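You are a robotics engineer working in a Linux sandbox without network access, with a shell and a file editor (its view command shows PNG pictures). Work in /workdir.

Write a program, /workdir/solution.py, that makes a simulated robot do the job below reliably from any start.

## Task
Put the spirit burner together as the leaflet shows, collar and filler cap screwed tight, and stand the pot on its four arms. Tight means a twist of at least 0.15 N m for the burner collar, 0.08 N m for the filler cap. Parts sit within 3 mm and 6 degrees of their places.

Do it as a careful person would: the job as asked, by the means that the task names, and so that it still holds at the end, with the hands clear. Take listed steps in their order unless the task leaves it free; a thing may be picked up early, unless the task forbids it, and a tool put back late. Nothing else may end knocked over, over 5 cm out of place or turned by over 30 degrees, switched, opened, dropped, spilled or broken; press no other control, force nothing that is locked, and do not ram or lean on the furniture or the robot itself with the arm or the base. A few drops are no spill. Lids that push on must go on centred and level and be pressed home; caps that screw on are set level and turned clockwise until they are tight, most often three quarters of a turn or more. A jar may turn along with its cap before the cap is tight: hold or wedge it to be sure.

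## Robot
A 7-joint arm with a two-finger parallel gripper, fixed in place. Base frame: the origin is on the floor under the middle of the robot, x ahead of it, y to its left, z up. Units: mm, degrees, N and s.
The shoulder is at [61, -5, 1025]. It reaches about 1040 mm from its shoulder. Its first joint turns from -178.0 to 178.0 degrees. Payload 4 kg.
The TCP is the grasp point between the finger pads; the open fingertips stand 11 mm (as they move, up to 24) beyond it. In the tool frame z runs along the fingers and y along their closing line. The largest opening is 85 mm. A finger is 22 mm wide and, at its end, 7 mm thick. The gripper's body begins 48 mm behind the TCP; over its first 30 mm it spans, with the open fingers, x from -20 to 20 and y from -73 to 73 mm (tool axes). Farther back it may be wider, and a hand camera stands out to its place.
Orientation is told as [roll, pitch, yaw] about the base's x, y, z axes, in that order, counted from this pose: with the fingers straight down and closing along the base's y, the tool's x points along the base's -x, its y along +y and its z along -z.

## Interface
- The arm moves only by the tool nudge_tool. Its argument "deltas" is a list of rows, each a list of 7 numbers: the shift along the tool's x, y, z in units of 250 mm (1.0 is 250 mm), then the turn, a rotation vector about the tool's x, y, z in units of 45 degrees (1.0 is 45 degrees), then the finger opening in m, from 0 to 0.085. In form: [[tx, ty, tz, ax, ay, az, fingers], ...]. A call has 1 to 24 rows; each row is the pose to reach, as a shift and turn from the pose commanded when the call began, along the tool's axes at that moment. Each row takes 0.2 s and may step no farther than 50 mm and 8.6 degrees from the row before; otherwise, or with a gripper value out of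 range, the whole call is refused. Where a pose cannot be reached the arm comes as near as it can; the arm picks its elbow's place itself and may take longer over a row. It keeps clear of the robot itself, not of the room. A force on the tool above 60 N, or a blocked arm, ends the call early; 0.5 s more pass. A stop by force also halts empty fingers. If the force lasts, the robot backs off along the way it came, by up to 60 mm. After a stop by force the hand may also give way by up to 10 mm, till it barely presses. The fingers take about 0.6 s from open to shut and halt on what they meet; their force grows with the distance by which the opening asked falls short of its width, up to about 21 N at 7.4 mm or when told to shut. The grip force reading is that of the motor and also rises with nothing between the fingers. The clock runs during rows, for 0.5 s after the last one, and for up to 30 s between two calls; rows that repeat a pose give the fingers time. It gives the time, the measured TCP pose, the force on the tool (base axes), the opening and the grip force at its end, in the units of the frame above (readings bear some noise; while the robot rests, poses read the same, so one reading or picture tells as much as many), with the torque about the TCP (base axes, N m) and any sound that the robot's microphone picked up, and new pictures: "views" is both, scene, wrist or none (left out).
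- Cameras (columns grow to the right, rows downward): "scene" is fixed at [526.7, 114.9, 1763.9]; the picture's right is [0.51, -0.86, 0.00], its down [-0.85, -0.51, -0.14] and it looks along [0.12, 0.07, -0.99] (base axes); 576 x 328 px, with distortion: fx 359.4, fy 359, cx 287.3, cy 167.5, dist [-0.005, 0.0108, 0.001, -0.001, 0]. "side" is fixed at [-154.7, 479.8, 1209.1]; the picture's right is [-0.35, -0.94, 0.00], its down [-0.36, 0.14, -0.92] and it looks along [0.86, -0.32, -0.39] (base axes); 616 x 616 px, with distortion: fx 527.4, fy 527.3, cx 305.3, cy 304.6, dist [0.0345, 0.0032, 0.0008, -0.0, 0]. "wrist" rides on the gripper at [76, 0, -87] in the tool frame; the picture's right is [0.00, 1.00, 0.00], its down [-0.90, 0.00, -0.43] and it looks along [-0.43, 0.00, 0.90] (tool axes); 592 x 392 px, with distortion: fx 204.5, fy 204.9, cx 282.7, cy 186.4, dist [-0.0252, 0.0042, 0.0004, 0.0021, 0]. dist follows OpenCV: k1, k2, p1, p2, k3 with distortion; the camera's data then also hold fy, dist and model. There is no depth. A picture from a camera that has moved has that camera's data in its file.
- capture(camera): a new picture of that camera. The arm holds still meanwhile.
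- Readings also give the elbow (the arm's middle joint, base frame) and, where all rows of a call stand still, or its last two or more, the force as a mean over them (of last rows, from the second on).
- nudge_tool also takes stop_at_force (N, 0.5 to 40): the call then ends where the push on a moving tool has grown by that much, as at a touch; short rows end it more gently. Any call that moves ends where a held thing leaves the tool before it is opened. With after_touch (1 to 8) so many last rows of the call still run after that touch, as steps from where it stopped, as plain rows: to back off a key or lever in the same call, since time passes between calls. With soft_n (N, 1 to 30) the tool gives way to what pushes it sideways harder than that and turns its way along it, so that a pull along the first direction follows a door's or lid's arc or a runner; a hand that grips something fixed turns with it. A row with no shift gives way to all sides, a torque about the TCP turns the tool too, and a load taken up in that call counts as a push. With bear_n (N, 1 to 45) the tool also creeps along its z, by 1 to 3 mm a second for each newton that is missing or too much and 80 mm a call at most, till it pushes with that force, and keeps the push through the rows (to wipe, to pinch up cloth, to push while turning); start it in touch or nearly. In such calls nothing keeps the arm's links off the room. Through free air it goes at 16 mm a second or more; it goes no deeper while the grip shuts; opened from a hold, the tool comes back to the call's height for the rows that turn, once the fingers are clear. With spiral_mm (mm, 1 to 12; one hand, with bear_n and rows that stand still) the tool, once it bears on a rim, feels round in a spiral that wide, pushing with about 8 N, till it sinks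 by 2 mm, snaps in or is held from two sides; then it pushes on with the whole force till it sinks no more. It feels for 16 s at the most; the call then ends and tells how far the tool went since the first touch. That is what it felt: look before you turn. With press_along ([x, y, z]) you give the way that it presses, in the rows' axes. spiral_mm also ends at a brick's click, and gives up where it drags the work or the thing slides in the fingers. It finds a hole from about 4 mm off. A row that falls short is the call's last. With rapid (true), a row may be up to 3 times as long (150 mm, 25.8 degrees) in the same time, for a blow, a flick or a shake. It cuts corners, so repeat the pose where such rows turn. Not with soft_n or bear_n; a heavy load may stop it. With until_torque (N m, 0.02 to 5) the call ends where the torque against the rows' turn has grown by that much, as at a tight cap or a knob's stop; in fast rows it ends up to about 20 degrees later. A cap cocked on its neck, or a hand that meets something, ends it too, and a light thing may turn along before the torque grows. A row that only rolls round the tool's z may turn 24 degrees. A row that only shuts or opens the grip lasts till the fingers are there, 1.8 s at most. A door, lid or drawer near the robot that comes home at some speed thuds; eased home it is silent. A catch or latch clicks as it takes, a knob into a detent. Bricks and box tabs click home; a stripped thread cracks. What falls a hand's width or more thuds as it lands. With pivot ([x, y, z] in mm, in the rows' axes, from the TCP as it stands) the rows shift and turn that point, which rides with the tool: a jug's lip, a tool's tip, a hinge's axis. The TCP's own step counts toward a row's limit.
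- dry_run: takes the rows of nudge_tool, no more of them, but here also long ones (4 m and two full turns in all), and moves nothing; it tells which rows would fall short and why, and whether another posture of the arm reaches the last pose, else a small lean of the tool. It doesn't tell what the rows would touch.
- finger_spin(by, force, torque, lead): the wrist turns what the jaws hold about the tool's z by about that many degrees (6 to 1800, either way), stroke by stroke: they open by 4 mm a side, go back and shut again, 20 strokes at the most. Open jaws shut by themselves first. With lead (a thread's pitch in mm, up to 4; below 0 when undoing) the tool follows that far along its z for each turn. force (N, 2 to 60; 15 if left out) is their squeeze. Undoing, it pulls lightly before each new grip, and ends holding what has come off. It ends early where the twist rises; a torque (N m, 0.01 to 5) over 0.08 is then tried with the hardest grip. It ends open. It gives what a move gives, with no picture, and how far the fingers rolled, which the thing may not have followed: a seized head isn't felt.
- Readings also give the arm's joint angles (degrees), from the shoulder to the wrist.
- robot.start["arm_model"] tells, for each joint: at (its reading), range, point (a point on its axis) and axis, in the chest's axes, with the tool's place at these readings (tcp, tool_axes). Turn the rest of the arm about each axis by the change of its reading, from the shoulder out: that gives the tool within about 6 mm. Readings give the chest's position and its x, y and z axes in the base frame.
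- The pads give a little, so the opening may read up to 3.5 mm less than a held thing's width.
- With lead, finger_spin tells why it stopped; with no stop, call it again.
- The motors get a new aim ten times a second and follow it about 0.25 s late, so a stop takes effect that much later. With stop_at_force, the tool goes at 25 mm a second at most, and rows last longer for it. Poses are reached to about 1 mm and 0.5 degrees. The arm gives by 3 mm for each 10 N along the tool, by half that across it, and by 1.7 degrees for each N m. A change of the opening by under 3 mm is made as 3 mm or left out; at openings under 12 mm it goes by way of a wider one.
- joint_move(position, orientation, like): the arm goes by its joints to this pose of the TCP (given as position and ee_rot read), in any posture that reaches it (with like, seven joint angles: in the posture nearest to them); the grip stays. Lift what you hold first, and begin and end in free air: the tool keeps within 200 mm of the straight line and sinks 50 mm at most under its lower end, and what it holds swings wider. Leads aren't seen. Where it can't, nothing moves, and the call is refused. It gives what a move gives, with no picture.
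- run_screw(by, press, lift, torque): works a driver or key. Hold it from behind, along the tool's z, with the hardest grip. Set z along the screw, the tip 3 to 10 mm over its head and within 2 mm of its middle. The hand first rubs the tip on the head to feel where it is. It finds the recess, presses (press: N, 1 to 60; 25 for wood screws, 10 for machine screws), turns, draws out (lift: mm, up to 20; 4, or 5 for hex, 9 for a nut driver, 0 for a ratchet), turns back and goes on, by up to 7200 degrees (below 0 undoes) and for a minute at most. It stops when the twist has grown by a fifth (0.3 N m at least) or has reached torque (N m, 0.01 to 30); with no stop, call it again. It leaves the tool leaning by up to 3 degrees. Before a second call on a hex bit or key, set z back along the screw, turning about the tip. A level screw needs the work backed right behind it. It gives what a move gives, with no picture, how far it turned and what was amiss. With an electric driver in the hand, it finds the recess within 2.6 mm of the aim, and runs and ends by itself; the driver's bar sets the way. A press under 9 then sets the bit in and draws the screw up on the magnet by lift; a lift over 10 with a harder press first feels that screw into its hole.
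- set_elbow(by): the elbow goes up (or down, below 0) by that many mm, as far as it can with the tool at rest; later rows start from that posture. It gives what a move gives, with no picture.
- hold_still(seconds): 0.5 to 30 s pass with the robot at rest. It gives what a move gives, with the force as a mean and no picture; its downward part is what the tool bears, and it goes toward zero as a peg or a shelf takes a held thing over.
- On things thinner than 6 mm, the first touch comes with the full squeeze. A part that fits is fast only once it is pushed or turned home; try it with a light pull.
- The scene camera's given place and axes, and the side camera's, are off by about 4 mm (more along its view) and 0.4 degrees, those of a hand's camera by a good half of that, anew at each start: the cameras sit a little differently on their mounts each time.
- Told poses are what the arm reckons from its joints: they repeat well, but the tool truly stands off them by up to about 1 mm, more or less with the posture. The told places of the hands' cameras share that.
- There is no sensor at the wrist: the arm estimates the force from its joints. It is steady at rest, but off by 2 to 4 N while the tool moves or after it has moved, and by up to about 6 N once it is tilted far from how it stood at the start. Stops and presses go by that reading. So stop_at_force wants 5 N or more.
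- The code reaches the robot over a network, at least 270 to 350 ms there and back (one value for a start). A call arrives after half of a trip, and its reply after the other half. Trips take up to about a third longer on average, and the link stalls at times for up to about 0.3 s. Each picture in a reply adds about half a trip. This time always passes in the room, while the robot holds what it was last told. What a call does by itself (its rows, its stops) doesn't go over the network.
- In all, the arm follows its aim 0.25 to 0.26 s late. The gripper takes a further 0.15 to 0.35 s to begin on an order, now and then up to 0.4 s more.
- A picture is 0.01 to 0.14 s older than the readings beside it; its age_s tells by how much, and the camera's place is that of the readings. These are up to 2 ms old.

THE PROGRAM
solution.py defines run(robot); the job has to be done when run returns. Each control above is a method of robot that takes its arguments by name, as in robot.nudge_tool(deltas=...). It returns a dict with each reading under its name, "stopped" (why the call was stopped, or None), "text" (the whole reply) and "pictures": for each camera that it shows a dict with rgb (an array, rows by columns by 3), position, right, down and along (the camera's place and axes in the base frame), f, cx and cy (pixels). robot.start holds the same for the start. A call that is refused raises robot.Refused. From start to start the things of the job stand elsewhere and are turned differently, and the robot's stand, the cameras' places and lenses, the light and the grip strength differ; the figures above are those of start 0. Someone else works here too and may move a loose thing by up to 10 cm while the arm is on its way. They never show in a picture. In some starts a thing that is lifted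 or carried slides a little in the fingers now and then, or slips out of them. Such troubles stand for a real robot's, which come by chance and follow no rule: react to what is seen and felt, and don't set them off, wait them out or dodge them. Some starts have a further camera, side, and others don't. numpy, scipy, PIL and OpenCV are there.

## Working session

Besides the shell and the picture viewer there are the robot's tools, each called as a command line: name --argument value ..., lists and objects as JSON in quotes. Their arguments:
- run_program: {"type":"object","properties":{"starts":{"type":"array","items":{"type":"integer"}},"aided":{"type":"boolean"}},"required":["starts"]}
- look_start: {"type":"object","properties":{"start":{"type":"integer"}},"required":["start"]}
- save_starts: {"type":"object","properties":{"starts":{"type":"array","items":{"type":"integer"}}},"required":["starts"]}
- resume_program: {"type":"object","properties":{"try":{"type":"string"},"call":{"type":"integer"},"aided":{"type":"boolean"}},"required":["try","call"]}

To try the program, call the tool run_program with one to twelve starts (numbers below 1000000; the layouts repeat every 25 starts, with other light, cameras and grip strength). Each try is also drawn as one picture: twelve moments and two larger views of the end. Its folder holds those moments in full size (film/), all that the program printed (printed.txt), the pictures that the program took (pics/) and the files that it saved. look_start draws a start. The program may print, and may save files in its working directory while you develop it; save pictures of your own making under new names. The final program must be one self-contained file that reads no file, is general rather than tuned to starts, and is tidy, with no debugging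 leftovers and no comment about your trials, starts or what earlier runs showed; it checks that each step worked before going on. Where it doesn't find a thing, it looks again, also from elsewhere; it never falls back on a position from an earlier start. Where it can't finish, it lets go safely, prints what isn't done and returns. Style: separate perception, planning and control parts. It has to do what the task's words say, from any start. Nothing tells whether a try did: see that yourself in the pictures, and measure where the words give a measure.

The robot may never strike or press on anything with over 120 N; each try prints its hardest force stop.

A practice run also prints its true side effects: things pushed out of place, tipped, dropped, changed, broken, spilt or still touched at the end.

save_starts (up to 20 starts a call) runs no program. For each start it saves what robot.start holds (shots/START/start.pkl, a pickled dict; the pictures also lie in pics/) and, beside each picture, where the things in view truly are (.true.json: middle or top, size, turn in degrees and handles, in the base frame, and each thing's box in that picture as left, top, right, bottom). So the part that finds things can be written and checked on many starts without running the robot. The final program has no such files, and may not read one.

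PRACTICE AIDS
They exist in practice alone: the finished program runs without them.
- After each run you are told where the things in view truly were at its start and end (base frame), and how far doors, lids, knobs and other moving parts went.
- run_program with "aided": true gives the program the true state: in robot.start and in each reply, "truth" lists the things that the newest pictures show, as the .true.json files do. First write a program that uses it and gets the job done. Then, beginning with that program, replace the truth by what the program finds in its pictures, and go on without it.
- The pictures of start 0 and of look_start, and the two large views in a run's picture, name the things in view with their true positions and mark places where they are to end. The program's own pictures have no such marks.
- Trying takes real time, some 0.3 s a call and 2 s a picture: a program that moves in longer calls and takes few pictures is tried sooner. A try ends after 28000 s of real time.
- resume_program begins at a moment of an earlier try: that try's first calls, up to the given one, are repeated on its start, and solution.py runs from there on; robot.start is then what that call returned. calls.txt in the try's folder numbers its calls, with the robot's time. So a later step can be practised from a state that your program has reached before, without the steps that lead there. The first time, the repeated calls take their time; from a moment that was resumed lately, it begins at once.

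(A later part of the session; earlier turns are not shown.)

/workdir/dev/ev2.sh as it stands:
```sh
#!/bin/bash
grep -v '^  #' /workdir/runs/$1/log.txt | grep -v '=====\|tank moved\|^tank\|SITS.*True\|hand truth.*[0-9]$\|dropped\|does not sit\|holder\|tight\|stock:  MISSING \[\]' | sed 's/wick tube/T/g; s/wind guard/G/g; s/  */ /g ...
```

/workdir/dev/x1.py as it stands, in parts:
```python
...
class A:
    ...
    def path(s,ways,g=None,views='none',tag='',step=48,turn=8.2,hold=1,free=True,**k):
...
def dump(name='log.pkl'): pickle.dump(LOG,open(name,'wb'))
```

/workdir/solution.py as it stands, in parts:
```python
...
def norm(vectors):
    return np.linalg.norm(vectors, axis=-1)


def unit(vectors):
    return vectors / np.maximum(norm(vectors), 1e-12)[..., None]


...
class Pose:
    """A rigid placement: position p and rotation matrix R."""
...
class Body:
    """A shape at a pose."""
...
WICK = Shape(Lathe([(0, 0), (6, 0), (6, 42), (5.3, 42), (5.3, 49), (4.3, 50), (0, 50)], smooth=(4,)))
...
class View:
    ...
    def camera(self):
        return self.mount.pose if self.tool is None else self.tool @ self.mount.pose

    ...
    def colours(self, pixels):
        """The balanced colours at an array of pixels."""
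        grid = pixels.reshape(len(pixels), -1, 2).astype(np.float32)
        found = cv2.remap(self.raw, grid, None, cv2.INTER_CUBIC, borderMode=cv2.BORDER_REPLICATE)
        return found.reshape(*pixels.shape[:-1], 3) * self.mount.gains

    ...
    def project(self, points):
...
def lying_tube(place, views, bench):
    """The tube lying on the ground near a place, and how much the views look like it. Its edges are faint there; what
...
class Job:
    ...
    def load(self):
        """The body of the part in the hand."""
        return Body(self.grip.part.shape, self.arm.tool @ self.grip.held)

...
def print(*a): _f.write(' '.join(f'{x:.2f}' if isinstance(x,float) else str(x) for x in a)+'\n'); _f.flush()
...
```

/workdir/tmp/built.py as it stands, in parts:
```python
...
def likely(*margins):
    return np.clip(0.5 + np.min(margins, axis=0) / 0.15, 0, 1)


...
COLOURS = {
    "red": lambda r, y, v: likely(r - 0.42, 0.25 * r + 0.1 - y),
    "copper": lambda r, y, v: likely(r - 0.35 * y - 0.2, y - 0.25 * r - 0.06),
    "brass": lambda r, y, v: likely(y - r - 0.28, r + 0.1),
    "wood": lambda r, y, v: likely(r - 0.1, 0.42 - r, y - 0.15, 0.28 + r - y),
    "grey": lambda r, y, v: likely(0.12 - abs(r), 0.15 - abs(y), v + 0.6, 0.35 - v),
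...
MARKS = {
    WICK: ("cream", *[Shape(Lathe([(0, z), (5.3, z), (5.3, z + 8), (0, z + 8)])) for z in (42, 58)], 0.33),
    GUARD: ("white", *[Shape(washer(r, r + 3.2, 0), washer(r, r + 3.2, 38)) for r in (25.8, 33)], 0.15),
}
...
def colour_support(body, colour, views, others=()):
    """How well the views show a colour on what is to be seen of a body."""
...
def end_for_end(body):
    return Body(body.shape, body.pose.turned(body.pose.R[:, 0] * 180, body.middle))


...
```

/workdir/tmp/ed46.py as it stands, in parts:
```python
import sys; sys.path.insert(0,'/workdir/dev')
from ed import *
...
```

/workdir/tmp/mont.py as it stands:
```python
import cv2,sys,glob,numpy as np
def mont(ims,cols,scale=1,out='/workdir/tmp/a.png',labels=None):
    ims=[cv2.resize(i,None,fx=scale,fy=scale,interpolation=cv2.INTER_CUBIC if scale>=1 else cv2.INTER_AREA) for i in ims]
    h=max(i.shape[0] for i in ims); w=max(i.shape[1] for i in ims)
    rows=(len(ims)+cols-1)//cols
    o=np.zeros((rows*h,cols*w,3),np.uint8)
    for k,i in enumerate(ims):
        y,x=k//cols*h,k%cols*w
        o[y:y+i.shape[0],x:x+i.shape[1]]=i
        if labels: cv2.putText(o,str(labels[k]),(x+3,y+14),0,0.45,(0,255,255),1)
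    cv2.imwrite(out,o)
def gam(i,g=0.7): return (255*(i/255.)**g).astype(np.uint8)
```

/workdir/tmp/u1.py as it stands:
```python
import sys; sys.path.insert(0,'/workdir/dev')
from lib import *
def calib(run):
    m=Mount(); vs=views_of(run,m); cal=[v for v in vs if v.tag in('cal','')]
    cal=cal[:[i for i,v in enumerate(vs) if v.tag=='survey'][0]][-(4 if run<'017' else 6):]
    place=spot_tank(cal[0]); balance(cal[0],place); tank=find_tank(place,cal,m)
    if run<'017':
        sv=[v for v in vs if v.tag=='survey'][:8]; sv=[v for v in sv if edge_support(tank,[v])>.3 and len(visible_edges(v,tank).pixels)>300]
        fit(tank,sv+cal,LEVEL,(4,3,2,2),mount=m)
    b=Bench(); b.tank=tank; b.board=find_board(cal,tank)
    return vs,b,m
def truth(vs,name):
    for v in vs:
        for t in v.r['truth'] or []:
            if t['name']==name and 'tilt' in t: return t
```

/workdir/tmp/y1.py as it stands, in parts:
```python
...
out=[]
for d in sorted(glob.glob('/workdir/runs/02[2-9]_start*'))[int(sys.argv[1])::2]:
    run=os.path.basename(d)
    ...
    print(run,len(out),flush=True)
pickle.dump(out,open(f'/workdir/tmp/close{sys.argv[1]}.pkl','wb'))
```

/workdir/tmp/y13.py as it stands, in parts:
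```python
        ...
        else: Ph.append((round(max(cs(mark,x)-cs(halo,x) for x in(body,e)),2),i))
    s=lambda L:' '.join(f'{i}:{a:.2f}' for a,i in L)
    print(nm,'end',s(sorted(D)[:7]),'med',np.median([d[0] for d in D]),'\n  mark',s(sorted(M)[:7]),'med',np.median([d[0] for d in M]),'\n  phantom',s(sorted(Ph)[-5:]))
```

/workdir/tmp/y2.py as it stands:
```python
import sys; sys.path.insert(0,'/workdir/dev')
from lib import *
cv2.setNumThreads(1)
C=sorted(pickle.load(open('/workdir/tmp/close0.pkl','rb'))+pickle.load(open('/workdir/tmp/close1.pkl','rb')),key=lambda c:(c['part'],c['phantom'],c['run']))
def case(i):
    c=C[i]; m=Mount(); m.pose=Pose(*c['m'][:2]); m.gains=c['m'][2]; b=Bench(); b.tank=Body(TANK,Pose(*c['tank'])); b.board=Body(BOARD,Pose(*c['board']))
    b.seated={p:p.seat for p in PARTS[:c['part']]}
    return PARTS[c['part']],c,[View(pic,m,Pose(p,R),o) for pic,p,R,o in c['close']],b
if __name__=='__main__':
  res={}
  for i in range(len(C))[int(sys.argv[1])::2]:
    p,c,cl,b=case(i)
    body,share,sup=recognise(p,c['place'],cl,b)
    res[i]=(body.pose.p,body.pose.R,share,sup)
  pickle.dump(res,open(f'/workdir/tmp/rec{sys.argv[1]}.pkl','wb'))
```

run_program --starts '[260,261,262,263,264,265,266,267,268,269,270,271]' --aided true

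```text
start 260: the program ran to its end; ended at 663 s after 146 calls; force stops 0; side effects: none; picture: runs/030_start260/film.png
truly, at the start (base frame, mm): spirit tank middle [612.0, 202.0, 761.0], turned -45.0 degrees; wick tube middle [431.0, 212.0, 767.0], turned -45.0 degrees; fibre seal middle [376.0, 354.0, 734.0], turned -120.0 degrees; flame crown middle [504.0, 148.0, 743.0], turned 160.0 degrees; wind guard middle [512.0, 366.0, 756.0], turned -98.0 degrees; copper snuffer middle [650.0, 363.0, 745.0], turned -26.0 degrees; pot arm middle [629.0, 52.0, 779.0], turned -135.0 degrees; pot arm middle [656.0, 25.0, 779.0], turned -135.0 degrees; pot arm middle [682.0, -2.0, 779.0], turned -135.0 degrees; pot arm middle [709.0, -29.0, 779.0], turned -135.0 degrees; one cup pot middle [780.0, 97.0, 778.0], turned -128.0 degrees; burner collar middle [540.0, 93.0, 746.0], turned -135.0 degrees; filler cap middle [771.0, 243.0, 735.0], turned -167.0 degrees; wick block middle [431.0, 212.0, 747.0], turned -45.0 degrees; grey work board middle [594.0, 184.0, 731.0], turned -45.0 degrees; carrier stem middle [421.0, 491.0, 820.0], turned -45.0 degrees
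truly, at the end (base frame, mm): spirit tank middle [612.0, 202.0, 761.0], turned -45.0 degrees; wick tube middle [364.0, 274.0, 743.0], turned 90.0 degrees; fibre seal middle [376.0, 354.0, 734.0], turned -120.0 degrees; flame crown middle [504.0, 148.0, 743.0], turned 160.0 degrees; wind guard middle [512.0, 366.0, 756.0], turned -98.0 degrees; copper snuffer middle [650.0, 363.0, 745.0], turned -26.0 degrees; pot arm middle [629.0, 52.0, 779.0], turned -135.0 degrees; pot arm middle [656.0, 25.0, 779.0], turned -135.0 degrees; pot arm middle [683.0, -2.0, 779.0], turned -135.0 degrees; pot arm middle [709.0, -29.0, 779.0], turned -135.0 degrees; one cup pot middle [780.0, 97.0, 778.0], turned -128.0 degrees; burner collar middle [540.0, 93.0, 746.0], turned -135.0 degrees; filler cap middle [771.0, 243.0, 735.0], turned -167.0 degrees; arm rack middle [654.0, -4.0, 749.0], turned -45.0 degrees; dry tag middle [868.0, -218.0, 767.0], turned 45.0 degrees; grey work board middle [594.0, 184.0, 731.0], turned -45.0 degrees

start 261: the program ran to its end; ended at 532 s after 137 calls; force stops 0; side effects: none; picture: runs/030_start261/film.png
truly, at the start (base frame, mm): spirit tank middle [541.0, 343.0, 761.0], turned -45.0 degrees; wick tube middle [361.0, 354.0, 767.0], turned -45.0 degrees; fibre seal middle [345.0, 296.0, 739.0], turned -77.0 degrees; flame crown middle [409.0, 395.0, 743.0], turned -118.0 degrees; wind guard middle [450.0, 548.0, 756.0], turned 19.0 degrees; copper snuffer middle [496.0, 466.0, 757.0], turned -125.0 degrees; pot arm middle [558.0, 193.0, 779.0], turned -135.0 degrees; pot arm middle [585.0, 166.0, 779.0], turned -135.0 degrees; pot arm middle [612.0, 139.0, 779.0], turned -135.0 degrees; pot arm middle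 [639.0, 113.0, 779.0], turned -135.0 degrees; one cup pot middle [692.0, 278.0, 778.0], turned -122.0 degrees; burner collar middle [277.0, 479.0, 740.0], turned -105.0 degrees; filler cap middle [651.0, 433.0, 735.0], turned 100.0 degrees; small tea glass middle [216.0, 506.0, 764.0], turned -45.0 degrees; small tea glass middle [156.0, 566.0, 764.0], turned -45.0 degrees; small tea glass middle [279.0, 569.0, 764.0], turned -45.0 degrees
truly, at the end (base frame, mm): spirit tank middle [541.0, 343.0, 761.0], turned -45.0 degrees; wick tube middle [541.0, 343.0, 776.0], turned 147.0 degrees; fibre seal middle [345.0, 296.0, 739.0], turned -77.0 degrees; flame crown middle [409.0, 395.0, 743.0], turned -118.0 degrees; wind guard middle [450.0, 548.0, 756.0], turned 19.0 degrees; copper snuffer middle [496.0, 466.0, 757.0], turned -125.0 degrees; pot arm middle [558.0, 193.0, 779.0], turned -135.0 degrees; pot arm middle [585.0, 166.0, 779.0], turned -135.0 degrees; pot arm middle [612.0, 140.0, 779.0], turned -135.0 degrees; pot arm middle [639.0, 113.0, 779.0], turned -135.0 degrees; one cup pot middle [692.0, 278.0, 778.0], turned -122.0 degrees; burner collar middle [277.0, 479.0, 740.0], turned -105.0 degrees; filler cap middle [651.0, 433.0, 735.0], turned 100.0 degrees; grey work board middle [523.0, 325.0, 731.0], turned -45.0 degrees; wick block middle [361.0, 353.0, 747.0], turned -45.0 degrees; arm rack middle [583.0, 138.0, 749.0], turned -45.0 degrees

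start 262: the program ran to its end; ended at 345 s after 88 calls; force stops 0; side effects: none; picture: runs/030_start262/film.png
truly, at the start (base frame, mm): spirit tank middle [600.0, 395.0, 761.0], turned 57.0 degrees; wick tube middle [396.0, 389.0, 767.0], turned -45.0 degrees; fibre seal middle [390.0, 579.0, 735.0], turned -124.0 degrees; flame crown middle [573.0, 554.0, 743.0], turned -50.0 degrees; wind guard middle [408.0, 494.0, 756.0], turned -102.0 degrees; copper snuffer middle [449.0, 357.0, 757.0], turned -168.0 degrees; pot arm middle [593.0, 229.0, 779.0], turned -135.0 degrees; pot arm middle [620.0, 202.0, 779.0], turned -135.0 degrees; pot arm middle [647.0, 175.0, 779.0], turned -135.0 degrees; pot arm middle [674.0, 148.0, 779.0], turned -135.0 degrees; one cup pot middle [746.0, 279.0, 778.0], turned -37.0 degrees; burner collar middle [299.0, 438.0, 746.0], turned -144.0 degrees; filler cap middle [520.0, 544.0, 747.0], turned -162.0 degrees; arm rack middle [619.0, 173.0, 749.0], turned -45.0 degrees; wick block middle [396.0, 389.0, 747.0], turned -45.0 degrees; grey work board middle [559.0, 361.0, 731.0], turned -45.0 degrees
truly, at the end (base frame, mm): spirit tank middle [600.0, 395.0, 761.0], turned 57.0 degrees; wick tube middle [601.0, 395.0, 776.0], turned -53.0 degrees; fibre seal middle [390.0, 579.0, 735.0], turned -124.0 degrees; flame crown middle [573.0, 554.0, 743.0], turned -50.0 degrees; wind guard middle [408.0, 494.0, 756.0], turned -102.0 degrees; copper snuffer middle [449.0, 357.0, 757.0], turned -168.0 degrees; pot arm middle [594.0, 229.0, 779.0], turned -135.0 degrees; pot arm middle [620.0, 202.0, 779.0], turned -135.0 degrees; pot arm middle [647.0, 175.0, 779.0], turned -135.0 degrees; pot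 arm middle [674.0, 148.0, 779.0], turned -135.0 degrees; one cup pot middle [746.0, 279.0, 778.0], turned -37.0 degrees; burner collar middle [299.0, 438.0, 746.0], turned -144.0 degrees; filler cap middle [520.0, 544.0, 747.0], turned -162.0 degrees; grey work board middle [559.0, 361.0, 731.0], turned -45.0 degrees; wick block middle [396.0, 389.0, 747.0], turned -45.0 degrees; burner leaflet middle [764.0, 629.0, 858.0], turned -47.0 degrees

start 263: the program ran to its end; ended at 638 s after 141 calls; force stops 0; side effects: none; picture: runs/030_start263/film.png
truly, at the start (base frame, mm): spirit tank middle [612.0, 272.0, 761.0], turned -45.0 degrees; wick tube middle [431.0, 283.0, 767.0], turned -45.0 degrees; fibre seal middle [371.0, 432.0, 727.0], turned -50.0 degrees; flame crown middle [466.0, 315.0, 743.0], turned -156.0 degrees; wind guard middle [508.0, 490.0, 756.0], turned -49.0 degrees; copper snuffer middle [777.0, 334.0, 735.0], turned 129.0 degrees; pot arm middle [629.0, 122.0, 779.0], turned -135.0 degrees; pot arm middle [656.0, 96.0, 779.0], turned -135.0 degrees; pot arm middle [682.0, 69.0, 779.0], turned -135.0 degrees; pot arm middle [709.0, 42.0, 779.0], turned -135.0 degrees; one cup pot middle [799.0, 178.0, 778.0], turned -113.0 degrees; burner collar middle [302.0, 376.0, 740.0], turned -129.0 degrees; filler cap middle [534.0, 421.0, 747.0], turned 142.0 degrees; wick block middle [431.0, 283.0, 747.0], turned -45.0 degrees; small tea glass middle [286.0, 435.0, 764.0], turned -45.0 degrees; small tea glass middle [350.0, 499.0, 764.0], turned -45.0 degrees
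truly, at the end (base frame, mm): spirit tank middle [612.0, 272.0, 761.0], turned -45.0 degrees; wick tube middle [379.0, 362.0, 743.0], turned 60.0 degrees; flame crown middle [466.0, 315.0, 743.0], turned -156.0 degrees; wind guard middle [508.0, 490.0, 756.0], turned -49.0 degrees; copper snuffer middle [777.0, 334.0, 735.0], turned 129.0 degrees; pot arm middle [629.0, 123.0, 779.0], turned -135.0 degrees; pot arm middle [656.0, 96.0, 779.0], turned -135.0 degrees; pot arm middle [683.0, 69.0, 779.0], turned -135.0 degrees; pot arm middle [709.0, 42.0, 779.0], turned -135.0 degrees; one cup pot middle [799.0, 178.0, 778.0], turned -113.0 degrees; burner collar middle [302.0, 376.0, 740.0], turned -129.0 degrees; filler cap middle [534.0, 421.0, 747.0], turned 142.0 degrees; arm rack middle [654.0, 67.0, 749.0], turned -45.0 degrees; grey work board middle [594.0, 255.0, 731.0], turned -45.0 degrees; drying towel middle [997.0, 96.0, 758.0], its own corners [[981.0, -33.0, 744.0], [971.0, 62.0, 731.0], [1090.0, 119.0, 754.0], [894.0, 163.0, 773.0]], 22% lying open; linen tray middle [976.0, 45.0, 745.0], turned -45.0 degrees

start 264: the program ran to its end; ended at 690 s after 171 calls; force stops 0; side effects: none; picture: runs/030_start264/film.png
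truly, at the start (base frame, mm): spirit tank middle [612.0, 343.0, 761.0], turned -45.0 degrees; wick tube middle [431.0, 354.0, 767.0], turned -45.0 degrees; fibre seal middle [488.0, 290.0, 739.0], turned -28.0 degrees; flame crown middle [634.0, 515.0, 737.0], turned 148.0 degrees; wind guard middle [507.0, 579.0, 756.0], turned -105.0 degrees; copper snuffer middle [455.0, 403.0, 757.0], turned 13.0 degrees; pot arm middle [629.0, 193.0, 779.0], turned -135.0 degrees; pot arm middle [656.0, 166.0, 779.0], turned -135.0 degrees; pot arm middle [682.0, 139.0, 779.0], turned -135.0 degrees; pot arm middle [709.0, 113.0, 779.0], turned -135.0 degrees; one cup pot middle [760.0, 265.0, 778.0], turned 23.0 degrees; burner collar middle [465.0, 502.0, 746.0], turned 123.0 degrees; filler cap middle [559.0, 455.0, 747.0], turned 149.0 degrees; arm rack middle [654.0, 138.0, 749.0], turned -45.0 degrees; wick block middle [431.0, 354.0, 747.0], turned -45.0 degrees
truly, at the end (base frame, mm): spirit tank middle [612.0, 343.0, 761.0], turned -45.0 degrees; wick tube middle [611.0, 343.0, 776.0], turned -123.0 degrees; fibre seal middle [488.0, 290.0, 739.0], turned -28.0 degrees; flame crown middle [634.0, 515.0, 737.0], turned 149.0 degrees; wind guard middle [507.0, 579.0, 756.0], turned -105.0 degrees; copper snuffer middle [455.0, 403.0, 757.0], turned 13.0 degrees; pot arm middle [629.0, 193.0, 779.0], turned -135.0 degrees; pot arm middle [656.0, 166.0, 779.0], turned -135.0 degrees; pot arm middle [683.0, 140.0, 779.0], turned -135.0 degrees; pot arm middle [710.0, 113.0, 779.0], turned -135.0 degrees; one cup pot middle [760.0, 265.0, 778.0], turned 23.0 degrees; burner collar middle [465.0, 502.0, 746.0], turned 123.0 degrees; filler cap middle [559.0, 455.0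, 747.0], turned 149.0 degrees; arm rack middle [654.0, 138.0, 749.0], turned -45.0 degrees; grey work board middle [594.0, 325.0, 731.0], turned -45.0 degrees; wick block middle [427.0, 349.0, 747.0], turned -35.0 degrees

start 265: the program ran to its end; ended at 673 s after 160 calls; force stops 0; side effects: none; picture: runs/030_start265/film.png
truly, at the start (base frame, mm): spirit tank middle [559.0, 317.0, 761.0], turned 133.0 degrees; wick tube middle [396.0, 318.0, 767.0], turned -45.0 degrees; fibre seal middle [440.0, 209.0, 739.0], turned 123.0 degrees; flame crown middle [443.0, 370.0, 743.0], turned -45.0 degrees; wind guard middle [440.0, 457.0, 756.0], turned 109.0 degrees; copper snuffer middle [547.0, 501.0, 757.0], turned -87.0 degrees; pot arm middle [593.0, 158.0, 779.0], turned -135.0 degrees; pot arm middle [620.0, 131.0, 779.0], turned -135.0 degrees; pot arm middle [647.0, 104.0, 779.0], turned -135.0 degrees; pot arm middle [674.0, 77.0, 779.0], turned -135.0 degrees; one cup pot middle [770.0, 221.0, 778.0], turned -57.0 degrees; burner collar middle [320.0, 332.0, 746.0], turned -134.0 degrees; filler cap middle [438.0, 284.0, 747.0], turned -35.0 degrees; arm rack middle [619.0, 103.0, 749.0], turned -45.0 degrees; dry tag middle [833.0, -112.0, 767.0], turned 45.0 degrees; clean tag middle [861.0, -140.0, 767.0], turned 45.0 degrees
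truly, at the end (base frame, mm): spirit tank middle [559.0, 317.0, 761.0], turned 133.0 degrees; wick tube middle [559.0, 318.0, 776.0], turned -163.0 degrees; fibre seal middle [440.0, 209.0, 739.0], turned 123.0 degrees; flame crown middle [443.0, 370.0, 743.0], turned -45.0 degrees; wind guard middle [440.0, 457.0, 756.0], turned 109.0 degrees; copper snuffer middle [547.0, 501.0, 757.0], turned -87.0 degrees; pot arm middle [594.0, 158.0, 779.0], turned -135.0 degrees; pot arm middle [620.0, 131.0, 779.0], turned -135.0 degrees; pot arm middle [647.0, 104.0, 779.0], turned -135.0 degrees; pot arm middle [674.0, 77.0, 779.0], turned -135.0 degrees; one cup pot middle [770.0, 221.0, 778.0], turned -57.0 degrees; burner collar middle [320.0, 332.0, 746.0], turned -134.0 degrees; filler cap middle [438.0, 284.0, 747.0], turned -35.0 degrees; wick block middle [396.0, 318.0, 747.0], turned -45.0 degrees; grey work board middle [559.0, 290.0, 731.0], turned -45.0 degrees; small tea glass middle [251.0, 470.0, 764.0], turned -45.0 degrees

start 266: the program ran to its end; ended at 135 s after 35 calls; force stops 0; side effects: none; picture: runs/030_start266/film.png
truly, at the start (base frame, mm): spirit tank middle [473.0, 295.0, 761.0], turned 44.0 degrees; wick tube middle [325.0, 318.0, 767.0], turned -45.0 degrees; fibre seal middle [347.0, 402.0, 739.0], turned 39.0 degrees; flame crown middle [373.0, 370.0, 743.0], turned -45.0 degrees; wind guard middle [395.0, 465.0, 756.0], turned -12.0 degrees; copper snuffer middle [576.0, 204.0, 757.0], turned 129.0 degrees; pot arm middle [523.0, 158.0, 779.0], turned -135.0 degrees; pot arm middle [550.0, 131.0, 779.0], turned -135.0 degrees; pot arm middle [576.0, 104.0, 779.0], turned -135.0 degrees; pot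 arm middle [603.0, 77.0, 779.0], turned -135.0 degrees; one cup pot middle [675.0, 208.0, 778.0], turned -37.0 degrees; burner collar middle [288.0, 359.0, 746.0], turned -104.0 degrees; filler cap middle [680.0, 332.0, 735.0], turned -176.0 degrees; grey work board middle [488.0, 290.0, 731.0], turned -45.0 degrees; wick block middle [325.0, 318.0, 747.0], turned -45.0 degrees; arm rack middle [548.0, 103.0, 749.0], turned -45.0 degrees
truly, at the end (base frame, mm): spirit tank middle [473.0, 295.0, 761.0], turned 44.0 degrees; wick tube middle [473.0, 294.0, 776.0], turned -72.0 degrees; fibre seal middle [347.0, 402.0, 739.0], turned 39.0 degrees; flame crown middle [373.0, 370.0, 743.0], turned -45.0 degrees; wind guard middle [395.0, 465.0, 756.0], turned -12.0 degrees; copper snuffer middle [576.0, 204.0, 757.0], turned 129.0 degrees; pot arm middle [523.0, 158.0, 779.0], turned -135.0 degrees; pot arm middle [550.0, 131.0, 779.0], turned -135.0 degrees; pot arm middle [576.0, 104.0, 779.0], turned -135.0 degrees; pot arm middle [603.0, 77.0, 779.0], turned -135.0 degrees; one cup pot middle [675.0, 208.0, 778.0], turned -37.0 degrees; burner collar middle [288.0, 358.0, 746.0], turned -104.0 degrees; filler cap middle [680.0, 332.0, 735.0], turned -176.0 degrees; drying towel middle [891.0, 131.0, 758.0], its own corners [[875.0, 3.0, 744.0], [865.0, 98.0, 731.0], [984.0, 154.0, 754.0], [788.0, 198.0, 773.0]], 22% lying open; linen tray middle [869.0, 80.0, 745.0], turned -45.0 degrees; arm rack middle [548.0, 103.0, 749.0], turned -45.0 degrees

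start 267: the program ran to its end; ended at 1150 s after 246 calls; force stops 0; side effects: none; picture: runs/030_start267/film.png
truly, at the start (base frame, mm): spirit tank middle [612.0, 272.0, 761.0], turned -45.0 degrees; wick tube middle [431.0, 283.0, 767.0], turned -45.0 degrees; fibre seal middle [489.0, 142.0, 735.0], turned 137.0 degrees; flame crown middle [666.0, 387.0, 743.0], turned 132.0 degrees; wind guard middle [470.0, 451.0, 756.0], turned 145.0 degrees; copper snuffer middle [625.0, 476.0, 735.0], turned 141.0 degrees; pot arm middle [629.0, 122.0, 779.0], turned -135.0 degrees; pot arm middle [656.0, 96.0, 779.0], turned -135.0 degrees; pot arm middle [682.0, 69.0, 779.0], turned -135.0 degrees; pot arm middle [709.0, 42.0, 779.0], turned -135.0 degrees; one cup pot middle [773.0, 193.0, 778.0], turned -3.0 degrees; burner collar middle [356.0, 323.0, 746.0], turned 134.0 degrees; filler cap middle [553.0, 164.0, 747.0], turned -164.0 degrees; wick block middle [431.0, 283.0, 747.0], turned -45.0 degrees; small tea glass middle [286.0, 435.0, 764.0], turned -45.0 degrees; grey work board middle [594.0, 255.0, 731.0], turned -45.0 degrees
truly, at the end (base frame, mm): spirit tank middle [612.0, 272.0, 761.0], turned -45.0 degrees; wick tube middle [558.0, 432.0, 743.0], turned -30.0 degrees; fibre seal middle [489.0, 142.0, 735.0], turned 137.0 degrees; flame crown middle [666.0, 387.0, 743.0], turned 132.0 degrees; wind guard middle [470.0, 451.0, 756.0], turned 145.0 degrees; copper snuffer middle [625.0, 476.0, 735.0], turned 141.0 degrees; pot arm middle [629.0, 123.0, 779.0], turned -135.0 degrees; pot arm middle [656.0, 96.0, 779.0], turned -135.0 degrees; pot arm middle [683.0, 69.0, 779.0], turned -135.0 degrees; pot arm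 middle [709.0, 42.0, 779.0], turned -135.0 degrees; one cup pot middle [773.0, 193.0, 778.0], turned -3.0 degrees; burner collar middle [356.0, 323.0, 746.0], turned 134.0 degrees; filler cap middle [553.0, 164.0, 747.0], turned -164.0 degrees; arm rack middle [654.0, 67.0, 749.0], turned -45.0 degrees; drying towel middle [997.0, 96.0, 758.0], its own corners [[981.0, -33.0, 744.0], [971.0, 62.0, 731.0], [1090.0, 119.0, 754.0], [894.0, 163.0, 773.0]], 22% lying open

start 268: the program ran to its end; ended at 631 s after 134 calls; force stops 0; side effects: none; picture: runs/030_start268/film.png
truly, at the start (base frame, mm): spirit tank middle [682.0, 343.0, 761.0], turned -45.0 degrees; wick tube middle [502.0, 354.0, 767.0], turned -45.0 degrees; fibre seal middle [460.0, 520.0, 727.0], turned -86.0 degrees; flame crown middle [549.0, 405.0, 743.0], turned -45.0 degrees; wind guard middle [536.0, 488.0, 756.0], turned -143.0 degrees; copper snuffer middle [785.0, 410.0, 757.0], turned 168.0 degrees; pot arm middle [699.0, 193.0, 779.0], turned -135.0 degrees; pot arm middle [726.0, 166.0, 779.0], turned -135.0 degrees; pot arm middle [753.0, 139.0, 779.0], turned -135.0 degrees; pot arm middle [780.0, 113.0, 779.0], turned -135.0 degrees; one cup pot middle [852.0, 244.0, 778.0], turned -37.0 degrees; burner collar middle [401.0, 459.0, 741.0], turned 11.0 degrees; filler cap middle [577.0, 286.0, 747.0], turned -3.0 degrees; arm rack middle [725.0, 138.0, 749.0], turned -45.0 degrees; wick block middle [502.0, 354.0, 747.0], turned -45.0 degrees
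truly, at the end (base frame, mm): spirit tank middle [682.0, 343.0, 761.0], turned -45.0 degrees; wick tube middle [632.0, 488.0, 743.0], turned 161.0 degrees; fibre seal middle [460.0, 520.0, 727.0], turned -86.0 degrees; flame crown middle [549.0, 405.0, 743.0], turned -45.0 degrees; wind guard middle [536.0, 488.0, 756.0], turned -143.0 degrees; copper snuffer middle [785.0, 410.0, 757.0], turned 168.0 degrees; pot arm middle [700.0, 193.0, 779.0], turned -135.0 degrees; pot arm middle [726.0, 166.0, 779.0], turned -135.0 degrees; pot arm middle [753.0, 139.0, 779.0], turned -135.0 degrees; pot arm middle [780.0, 113.0, 779.0], turned -135.0 degrees; one cup pot middle [852.0, 244.0, 778.0], turned -37.0 degrees; burner collar middle [401.0, 459.0, 741.0], turned 11.0 degrees; filler cap middle [577.0, 286.0, 747.0], turned -3.0 degrees; arm rack middle [725.0, 138.0, 749.0], turned -45.0 degrees; drying towel middle [1068.0, 166.0, 758.0], its own corners [[1052.0, 38.0, 744.0], [1042.0, 133.0, 731.0], [1161.0, 189.0, 754.0], [965.0, 233.0, 773.0]], 22% lying open

start 269: the program ran to its end; ended at 466 s after 101 calls; force stops 0; side effects: sp wick on the floor; picture: runs/030_start269/film.png
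truly, at the start (base frame, mm): spirit tank middle [628.0, 280.0, 761.0], turned 41.0 degrees; wick tube middle [396.0, 247.0, 767.0], turned -45.0 degrees; fibre seal middle [494.0, 502.0, 734.0], turned -33.0 degrees; flame crown middle [580.0, 409.0, 743.0], turned 170.0 degrees; wind guard middle [346.0, 351.0, 756.0], turned -59.0 degrees; copper snuffer middle [489.0, 310.0, 757.0], turned 54.0 degrees; pot arm middle [593.0, 87.0, 779.0], turned -135.0 degrees; pot arm middle [620.0, 60.0, 779.0], turned -135.0 degrees; pot arm middle [647.0, 33.0, 779.0], turned -135.0 degrees; pot arm middle [674.0, 6.0, 779.0], turned -135.0 degrees; one cup pot middle [746.0, 138.0, 778.0], turned -37.0 degrees; burner collar middle [281.0, 295.0, 746.0], turned 132.0 degrees; filler cap middle [451.0, 236.0, 747.0], turned -160.0 degrees; small tea glass middle [251.0, 400.0, 764.0], turned -45.0 degrees; small tea glass middle [191.0, 460.0, 764.0], turned -45.0 degrees; small tea glass middle [315.0, 463.0, 764.0], turned -45.0 degrees
truly, at the end (base frame, mm): spirit tank middle [628.0, 280.0, 761.0], turned 41.0 degrees; wick tube middle [328.0, -476.0, 6.0], turned -66.0 degrees; fibre seal middle [494.0, 502.0, 734.0], turned -33.0 degrees; flame crown middle [580.0, 409.0, 743.0], turned 170.0 degrees; wind guard middle [346.0, 351.0, 756.0], turned -59.0 degrees; copper snuffer middle [489.0, 310.0, 757.0], turned 54.0 degrees; pot arm middle [593.0, 87.0, 779.0], turned -135.0 degrees; pot arm middle [620.0, 60.0, 779.0], turned -135.0 degrees; pot arm middle [647.0, 33.0, 779.0], turned -135.0 degrees; pot arm middle [674.0, 7.0, 779.0], turned -135.0 degrees; one cup pot middle [746.0, 138.0, 778.0], turned -37.0 degrees; burner collar middle [281.0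, 295.0, 746.0], turned 133.0 degrees; filler cap middle [451.0, 236.0, 747.0], turned -160.0 degrees; arm rack middle [619.0, 32.0, 749.0], turned -45.0 degrees; drying towel middle [962.0, 60.0, 758.0], its own corners [[946.0, -68.0, 744.0], [936.0, 27.0, 731.0], [1055.0, 83.0, 754.0], [859.0, 127.0, 773.0]], 22% lying open; linen tray middle [940.0, 10.0, 745.0], turned -45.0 degrees

start 270: the program ran to its end; ended at 291 s after 73 calls; force stops 0; side effects: none; picture: runs/030_start270/film.png
truly, at the start (base frame, mm): spirit tank middle [612.0, 343.0, 761.0], turned -45.0 degrees; wick tube middle [431.0, 354.0, 767.0], turned -45.0 degrees; fibre seal middle [461.0, 498.0, 739.0], turned 25.0 degrees; flame crown middle [484.0, 380.0, 743.0], turned -19.0 degrees; wind guard middle [465.0, 286.0, 756.0], turned -39.0 degrees; copper snuffer middle [562.0, 465.0, 757.0], turned -140.0 degrees; pot arm middle [629.0, 193.0, 779.0], turned -135.0 degrees; pot arm middle [656.0, 166.0, 779.0], turned -135.0 degrees; pot arm middle [682.0, 139.0, 779.0], turned -135.0 degrees; pot arm middle [709.0, 113.0, 779.0], turned -135.0 degrees; one cup pot middle [786.0, 271.0, 778.0], turned -173.0 degrees; burner collar middle [537.0, 177.0, 746.0], turned 8.0 degrees; filler cap middle [718.0, 482.0, 735.0], turned 145.0 degrees; small tea glass middle [286.0, 506.0, 764.0], turned -45.0 degrees; small tea glass middle [226.0, 566.0, 764.0], turned -45.0 degrees; small tea glass middle [350.0, 569.0, 764.0], turned -45.0 degrees
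truly, at the end (base frame, mm): spirit tank middle [612.0, 343.0, 761.0], turned -45.0 degrees; wick tube middle [612.0, 342.0, 776.0], turned -52.0 degrees; fibre seal middle [461.0, 498.0, 739.0], turned 25.0 degrees; flame crown middle [484.0, 380.0, 743.0], turned -19.0 degrees; wind guard middle [465.0, 286.0, 756.0], turned -39.0 degrees; copper snuffer middle [562.0, 465.0, 757.0], turned -140.0 degrees; pot arm middle [629.0, 193.0, 779.0], turned -135.0 degrees; pot arm middle [656.0, 166.0, 779.0], turned -135.0 degrees; pot arm middle [683.0, 139.0, 779.0], turned -135.0 degrees; pot arm middle [709.0, 113.0, 779.0], turned -135.0 degrees; one cup pot middle [786.0, 271.0, 778.0], turned -173.0 degrees; burner collar middle [537.0, 177.0, 746.0], turned 8.0 degrees; filler cap middle [718.0, 482.0, 735.0], turned 145.0 degrees; arm rack middle [654.0, 138.0, 749.0], turned -45.0 degrees; drying towel middle [997.0, 166.0, 758.0], its own corners [[981.0, 38.0, 744.0], [971.0, 133.0, 731.0], [1090.0, 189.0, 754.0], [894.0, 233.0, 773.0]], 22% lying open; linen tray middle [976.0, 116.0, 745.0], turned -45.0 degrees

start 271: the program ran to its end; ended at 1048 s after 218 calls; force stops 0; side effects: none; picture: runs/030_start271/film.png
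truly, at the start (base frame, mm): spirit tank middle [576.0, 308.0, 761.0], turned -45.0 degrees; wick tube middle [396.0, 318.0, 767.0], turned -45.0 degrees; fibre seal middle [431.0, 470.0, 739.0], turned -96.0 degrees; flame crown middle [508.0, 214.0, 743.0], turned 68.0 degrees; wind guard middle [484.0, 561.0, 756.0], turned -159.0 degrees; copper snuffer middle [642.0, 448.0, 745.0], turned 167.0 degrees; pot arm middle [593.0, 158.0, 779.0], turned -135.0 degrees; pot arm middle [620.0, 131.0, 779.0], turned -135.0 degrees; pot arm middle [647.0, 104.0, 779.0], turned -135.0 degrees; pot arm middle [674.0, 77.0, 779.0], turned -135.0 degrees; one cup pot middle [748.0, 238.0, 778.0], turned -124.0 degrees; burner collar middle [539.0, 498.0, 746.0], turned -16.0 degrees; filler cap middle [443.0, 385.0, 747.0], turned -135.0 degrees; small tea glass middle [251.0, 470.0, 764.0], turned -45.0 degrees; wick block middle [396.0, 318.0, 747.0], turned -45.0 degrees; small tea glass middle [315.0, 534.0, 764.0], turned -45.0 degrees
truly, at the end (base frame, mm): spirit tank middle [576.0, 308.0, 761.0], turned -45.0 degrees; wick tube middle [576.0, 308.0, 776.0], turned 93.0 degrees; fibre seal middle [431.0, 470.0, 739.0], turned -96.0 degrees; flame crown middle [508.0, 214.0, 743.0], turned 68.0 degrees; wind guard middle [484.0, 561.0, 756.0], turned -159.0 degrees; copper snuffer middle [642.0, 448.0, 745.0], turned 167.0 degrees; pot arm middle [594.0, 158.0, 779.0], turned -135.0 degrees; pot arm middle [620.0, 131.0, 779.0], turned -135.0 degrees; pot arm middle [647.0, 104.0, 779.0], turned -135.0 degrees; pot arm middle [674.0, 77.0, 779.0], turned -135.0 degrees; one cup pot middle [748.0, 238.0, 778.0], turned -124.0 degrees; burner collar middle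 [539.0, 498.0, 746.0], turned -16.0 degrees; filler cap middle [443.0, 385.0, 747.0], turned -135.0 degrees; grey work board middle [559.0, 290.0, 731.0], turned -45.0 degrees; wick block middle [396.0, 318.0, 747.0], turned -45.0 degrees; arm rack middle [619.0, 103.0, 749.0], turned -45.0 degrees
```

```bash
cd /workdir && for s in 260 263 267 268; do echo "--- $s"; dev/ev2.sh 030_start$s 9000 | tr ';' '\n' | grep -v '^SITS' | tail -n 22 | sed 's/FOUND T err/F/; s/T: //' | tr '\n' ';' | cut -c1-1100; echo; done
```

```text
--- 260
LIES T [-92.8 -79.12 25.89] 0 err [-.2 .4 -.9] tilt 0/0;F [-.2 .1 -.9] tilt 0/0 .40 .63;grip seat [. . 59.5] 180.00 12 26;still [-.12 .69 -.] .75;DROP T 7 13 [.18 -.2 76.1];stock: tube err [461.3 -187.7 10.5] tilt 25/90 !!! MISSING [];LIES T [-157.48 20.73 6.89] 90 err [461.3 -187.7 10.5] tilt 25/90 !!!;F [467.6 -188.4 -11.9] tilt 88/90 !!! .11 .46;F [.7 1.4 -2.3] tilt 87/90 .18 .58;grip board [-3. 25. 19.03] 90.00 50 64;still [-.4 .48 -.] .58;F [-1. 1.4 -.9] tilt 90/90 .30 .34;F [-1.1 2. -.9] tilt 90/90 .30 .25;stock: tube err [461.9 -120.1 10.8] tilt 4/90 !!! MISSING [];F [456. -131.6 -.3] tilt 86/90 !!! .06 .29;F [-.9 2. -.9] tilt 90/90 .30 .26;stock: tube err [428.1 -334.2 6.1] tilt 0/90 !!! MISSING [];F [454.1 -325.3 -9.7] tilt 88/90 !!! .11 .40;STUCK the T was not found;real 2440;;;

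--- 263
grip board [28.73 . 18.82] 82.50 12 26;still [-.36 .16 .] .38;F [.4 .9 .1] tilt 90/90 .30 .32;F [.2 .4 .1] tilt 90/90 .30 .39;grip seat [16.48 . 51.39] 142.50 12 26;still [.76 -.94 -.] .53;DROP T 10 24 [-95.53 -14.89 97.84];LIES T [-106.86 -16.26 5.91] 90 err [1.1 .8 -1.2] tilt 87/90;F [2. -1.2 .1] tilt 90/90 .30 .43;grip board [32. . 21.5] 90.00 12 26;still [-.54 -.1 -.] .26;F [.3 1.1 .1] tilt 90/90 .30 .31;F [-. 1. .1] tilt 90/90 .30 .30;F [-. 1. .1] tilt 90/90 .30 .28;stock: tube err [519.6 -237.1 -9.3] tilt 90/90 !!! MISSING [];F [533. -208.8 -11.9] tilt 90/90 !!! .30 .12;stock: tube err [531.6 -227.1 7.1] tilt 0/90 !!! MISSING [];F [527.6 -215.7 -11.9] tilt 90/90 !!! .30 .15;STUCK the T was not found;real 2439;;;

--- 267
grip board [-30.91 . 31.28] 105.00 12 26;still [.04 -.23 -.] .47;F [-1.9 1.3 -.4] tilt 90/90 .30 .34;F [-1.6 1.6 -.4] tilt 90/90 .30 .37;grip seat [16.48 . 51.39] 142.50 12 26;still [1.08 -.76 -.] .51;DROP T 9 24 [-111.99 -28.39 100.67];LIES T [-124.29 -36.89 6.44] 90 err [-1.4 2.2 -.4] tilt 90/90;F [-1.4 2.2 -.4] tilt 90/90 .30 .29;F [-1.7 2.2 -.4] tilt 90/90 .30 .30;F [.3 -.2 -.4] tilt 90/90 .30 .37;grip board [32. . 21.5] 90.00 12 26;still [.16 1.89 -.] .44;F [-.3 2.2 -.4] tilt 90/90 .30 .15;stock: MISSING ['T'];stock: MISSING ['T'];stock: MISSING ['T'];stock: MISSING ['T'];STUCK the T was not found;real 3946;;;

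--- 268
grip board [29. . 21.5] 90.00 12 26;still [.29 -.34 -.] .56;F [.1 1.2 .5] tilt 90/90 .30 .37;stock: tube err [216. -401.3 7.5] tilt 0/90 !!! MISSING [];F [217.3 -401.7 7.5] tilt 180/90 !!! .27 .33;F [1.3 1.2 .5] tilt 90/90 .30 .32;grip seat [13.48 . 51.39] 142.50 12 26;still [-.85 -1.12 -.] .69;its place cannot be reached so;DROP T 7 12 [-167.9 90.89 31.06];LIES T [-138.39 66.72 5.49] 90 err [-.6 1.8 .5] tilt 90/90;F [.3 1.5 .5] tilt 90/90 .30 .36;F [-.4 1.5 .5] tilt 90/90 .30 .29;stock: tube err [129.4 -133.9 33.9] tilt 176/90 !!! MISSING [];F [137.2 -150.7 10.7] tilt 118/90 !!! .06 .25;stock: tube err [-33. -166.6 19.5] tilt 180/90 !!! MISSING [];F [-17.9 -176.3 -3.5] tilt 85/90 !!! .04 .20;stock: MISSING ['T'];STUCK the T was not found;real 2218;;;
```

```bash
cd /workdir && cp tmp/solution_027.py solution.py && sed -e "s/02\[2-9\]_start/030_start/; s/close{sys/closeB{sys/" tmp/y1.py > tmp/y1b.py && (python3 tmp/y1b.py 0 > tmp/o0.txt 2>&1 &  python3 tmp/y1b.py 1 > tmp/o1.txt 2>&1; wait); python3 - <<'P'
import re
s=open('/workdir/tmp/y2.py').read()
s=s.replace("def case(i):","C+=sorted(pickle.load(open('/workdir/tmp/closeB0.pkl','rb'))+pickle.load(open('/workdir/tmp/closeB1.pkl','rb')),key=lambda c:(c['phantom'],c['run']))\ndef case(i):",1)
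open('/workdir/tmp/y2.py','w').write(s)
P
cat > tmp/y14.py <<'P'
import sys; sys.path.insert(0,'/workdir/tmp')
from y2 import *
res={}
for i in [i for i in range(len(C)) if C[i]['part']==0][int(sys.argv[1])::2]:
    p,c,cl,b=case(i); built.marking=lambda *a:1
    body,match=lying_tube(c['place'],cl,b); res[i]=(body.pose.p,body.pose.R,match)
pickle.dump(res,open(f'/workdir/tmp/ly{sys.argv[1]}.pkl','wb'))
P
(python3 tmp/y14.py 0 &  python3 tmp/y14.py 1; wait)
cat > tmp/y15.py <<'P'
import sys; sys.path.insert(0,'/workdir/tmp')
from y2 import *
LY={**pickle.load(open('/workdir/tmp/ly0.pkl','rb')),**pickle.load(open('/workdir/tmp/ly1.pkl','rb'))}
def ly(i):
    p,c,cl,b=case(i); return c,cl,b,Body(WICK,Pose(*LY[i][:2])),LY[i][2]
if __name__=='__main__':
    ims=[];lab=[]
    for i in range(125,len(C)):
        c,cl,b,body,m=ly(i)
        if norm(body.middle-c['t']['centre'])>5: continue
        pose=body.pose; ps=[]
        for v in cl:
            side=unit(np.cross(pose.axis,v.camera.p-pose.p)); A=np.arange(-8,58,.5);B=np.arange(-9,9.1,.5)
            ps.append(v.colours(v.project(pose.p+A[None,:,None]*pose.axis+B[:,None,None]*side)))
        ims.append(np.vstack(ps).clip(0,255).astype(np.uint8)[...,::-1]); lab.append(f"{i} {c['run'][-3:]} {m:.2f}")
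    mont(ims,11,labels=lab); print(len(C),len(ims))
P
python3 tmp/y15.py
```

```text
205 51
```

View /workdir/tmp/a.png

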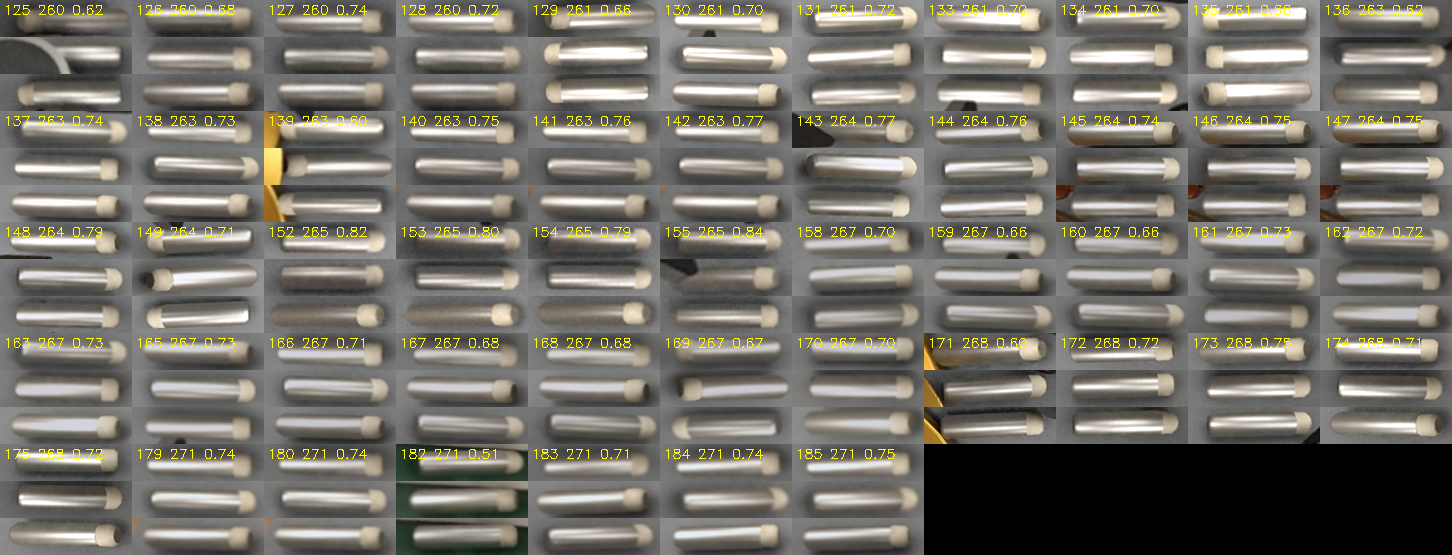

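```bash
cd /workdir && cat > tmp/y16.py <<'P'
import sys; sys.path.insert(0,'/workdir/tmp')
from y15 import *
_,mark,halo,_=MARKS[WICK]
S=[]
def samples(z,bd,cl):
    got=[]
    def f(r,y,v): got.append(np.c_[r,y,v]); return 0*r
    COLOURS['x']=f; colour_support(Body(z,bd.pose),'x',cl,[bd]); return np.vstack(got) if got else np.zeros((0,3))
for i in sorted(LY):
    c,cl,b,body,m=ly(i); e=norm(body.middle-c['t']['centre'])
    kind='real' if e<5 or i in(90,91) else 'phantom' if c['phantom'] else 'raised'
    S.append((i,c['run'][-3:],kind,m,[[samples(z,bd,cl) for z in(mark,halo)] for bd in(body,end_for_end(body))]))
pickle.dump(S,open('/workdir/tmp/wick.pkl','wb'))
P
python3 tmp/y16.py; cat > tmp/y17.py <<'P'
import sys; sys.path.insert(0,'/workdir/dev')
from lib import *
S=pickle.load(open('/workdir/tmp/wick.pkl','rb'))
REV={125,129,135,139,149,169}
s=lambda L:' '.join(f'{i}:{a:.2f}' for a,i in L).replace('0.','.')
print('match real',s(sorted((x[3],x[0]) for x in S if x[2]=='real')[:8]),'| phantom',s(sorted((x[3],x[0]) for x in S if x[2]=='phantom')[-8:]))
sup=lambda f,a:f(*a.T).sum()/max(len(a),30) if len(a) else 0
old=COLOURS['cream']
right={x[0]:int(x[0] in REV) if x[0]>=125 else int(np.argmax([sup(old,e[0]) for e in x[4]])) for x in S}
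W=np.array([np.median(x[4][right[x[0]]][0],0) for x in S if x[2]=='real']); B=np.array([np.median(x[4][1-right[x[0]]][0],0) for x in S if x[2]=='real'])
for n,a in(('wick',W),('bare',B)): print(n,np.percentile(a,[0,5,50,95,100],axis=0).T.round(2).tolist())
for nm,f in dict(c=old,e=lambda r,y,v: likely(3*(y-.085),.3-y,v/2,.15-abs(r)),f=lambda r,y,v: likely(3*(y-.085),.3-y,(v+.1)/2,.17-abs(r)),g=lambda r,y,v: likely(3*(y-.075),.3-y,(v+.05)/2,.17-abs(r)),h=lambda r,y,v: likely(3*(y-.085),.33-y,v+.05,.2-abs(r))).items():
    D=[];M=[];P=[]
    for i,run,kind,m,E in S:
        k=[sup(f,e[0])-sup(f,e[1]) for e in E]; j=right[i]
        if kind=='real': D.append((k[j]-k[1-j],i)); M.append((m*np.clip(max(k)/.25,0,1),i,)); 
        elif kind=='phantom': P.append((m*np.clip(max(k)/.25,0,1),i))
    print(nm,'end',s(sorted(D)[:5]),'| real',s(sorted(M)[:5]),'| ph',s(sorted(P)[-5:]))
P
python3 tmp/y17.py
```

```text
match real 5:.43 64:.50 182:.51 66:.52 62:.52 47:.53 46:.55 13:.56 | phantom 88:.54 85:.54 76:.55 87:.57 194:.58 89:.59 203:.60 190:.60
wick [[0.04, 0.06, 0.07, 0.08, 0.1], [0.08, 0.11, 0.12, 0.13, 0.15], [-0.32, 0.08, 0.31, 0.46, 0.56]]
bare [[-0.03, 0.02, 0.03, 0.05, 0.26], [0.02, 0.03, 0.05, 0.09, 0.7], [-0.82, -0.25, -0.07, 0.16, 0.37]]
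c end 125:.11 46:.24 35:.25 47:.28 0:.28 | real 125:.30 5:.43 64:.50 182:.51 66:.52 | ph 190:.28 80:.29 74:.32 193:.38 189:.42
e end 125:.17 35:.33 46:.35 0:.36 129:.37 | real 5:.43 64:.50 125:.50 182:.51 66:.52 | ph 203:.36 189:.42 193:.42 80:.43 74:.49
f end 125:.21 35:.35 129:.38 0:.41 46:.42 | real 5:.43 64:.50 182:.51 66:.52 62:.52 | ph 193:.38 203:.39 189:.42 80:.43 74:.51
g end 125:.16 35:.31 129:.33 46:.37 0:.39 | real 5:.43 64:.50 182:.51 66:.52 62:.52 | ph 193:.42 80:.43 203:.49 74:.52 189:.54
h end 125:.20 35:.34 129:.38 46:.40 0:.42 | real 5:.43 64:.50 182:.51 66:.52 62:.52 | ph 203:.37 189:.42 80:.43 193:.44 74:.52
```

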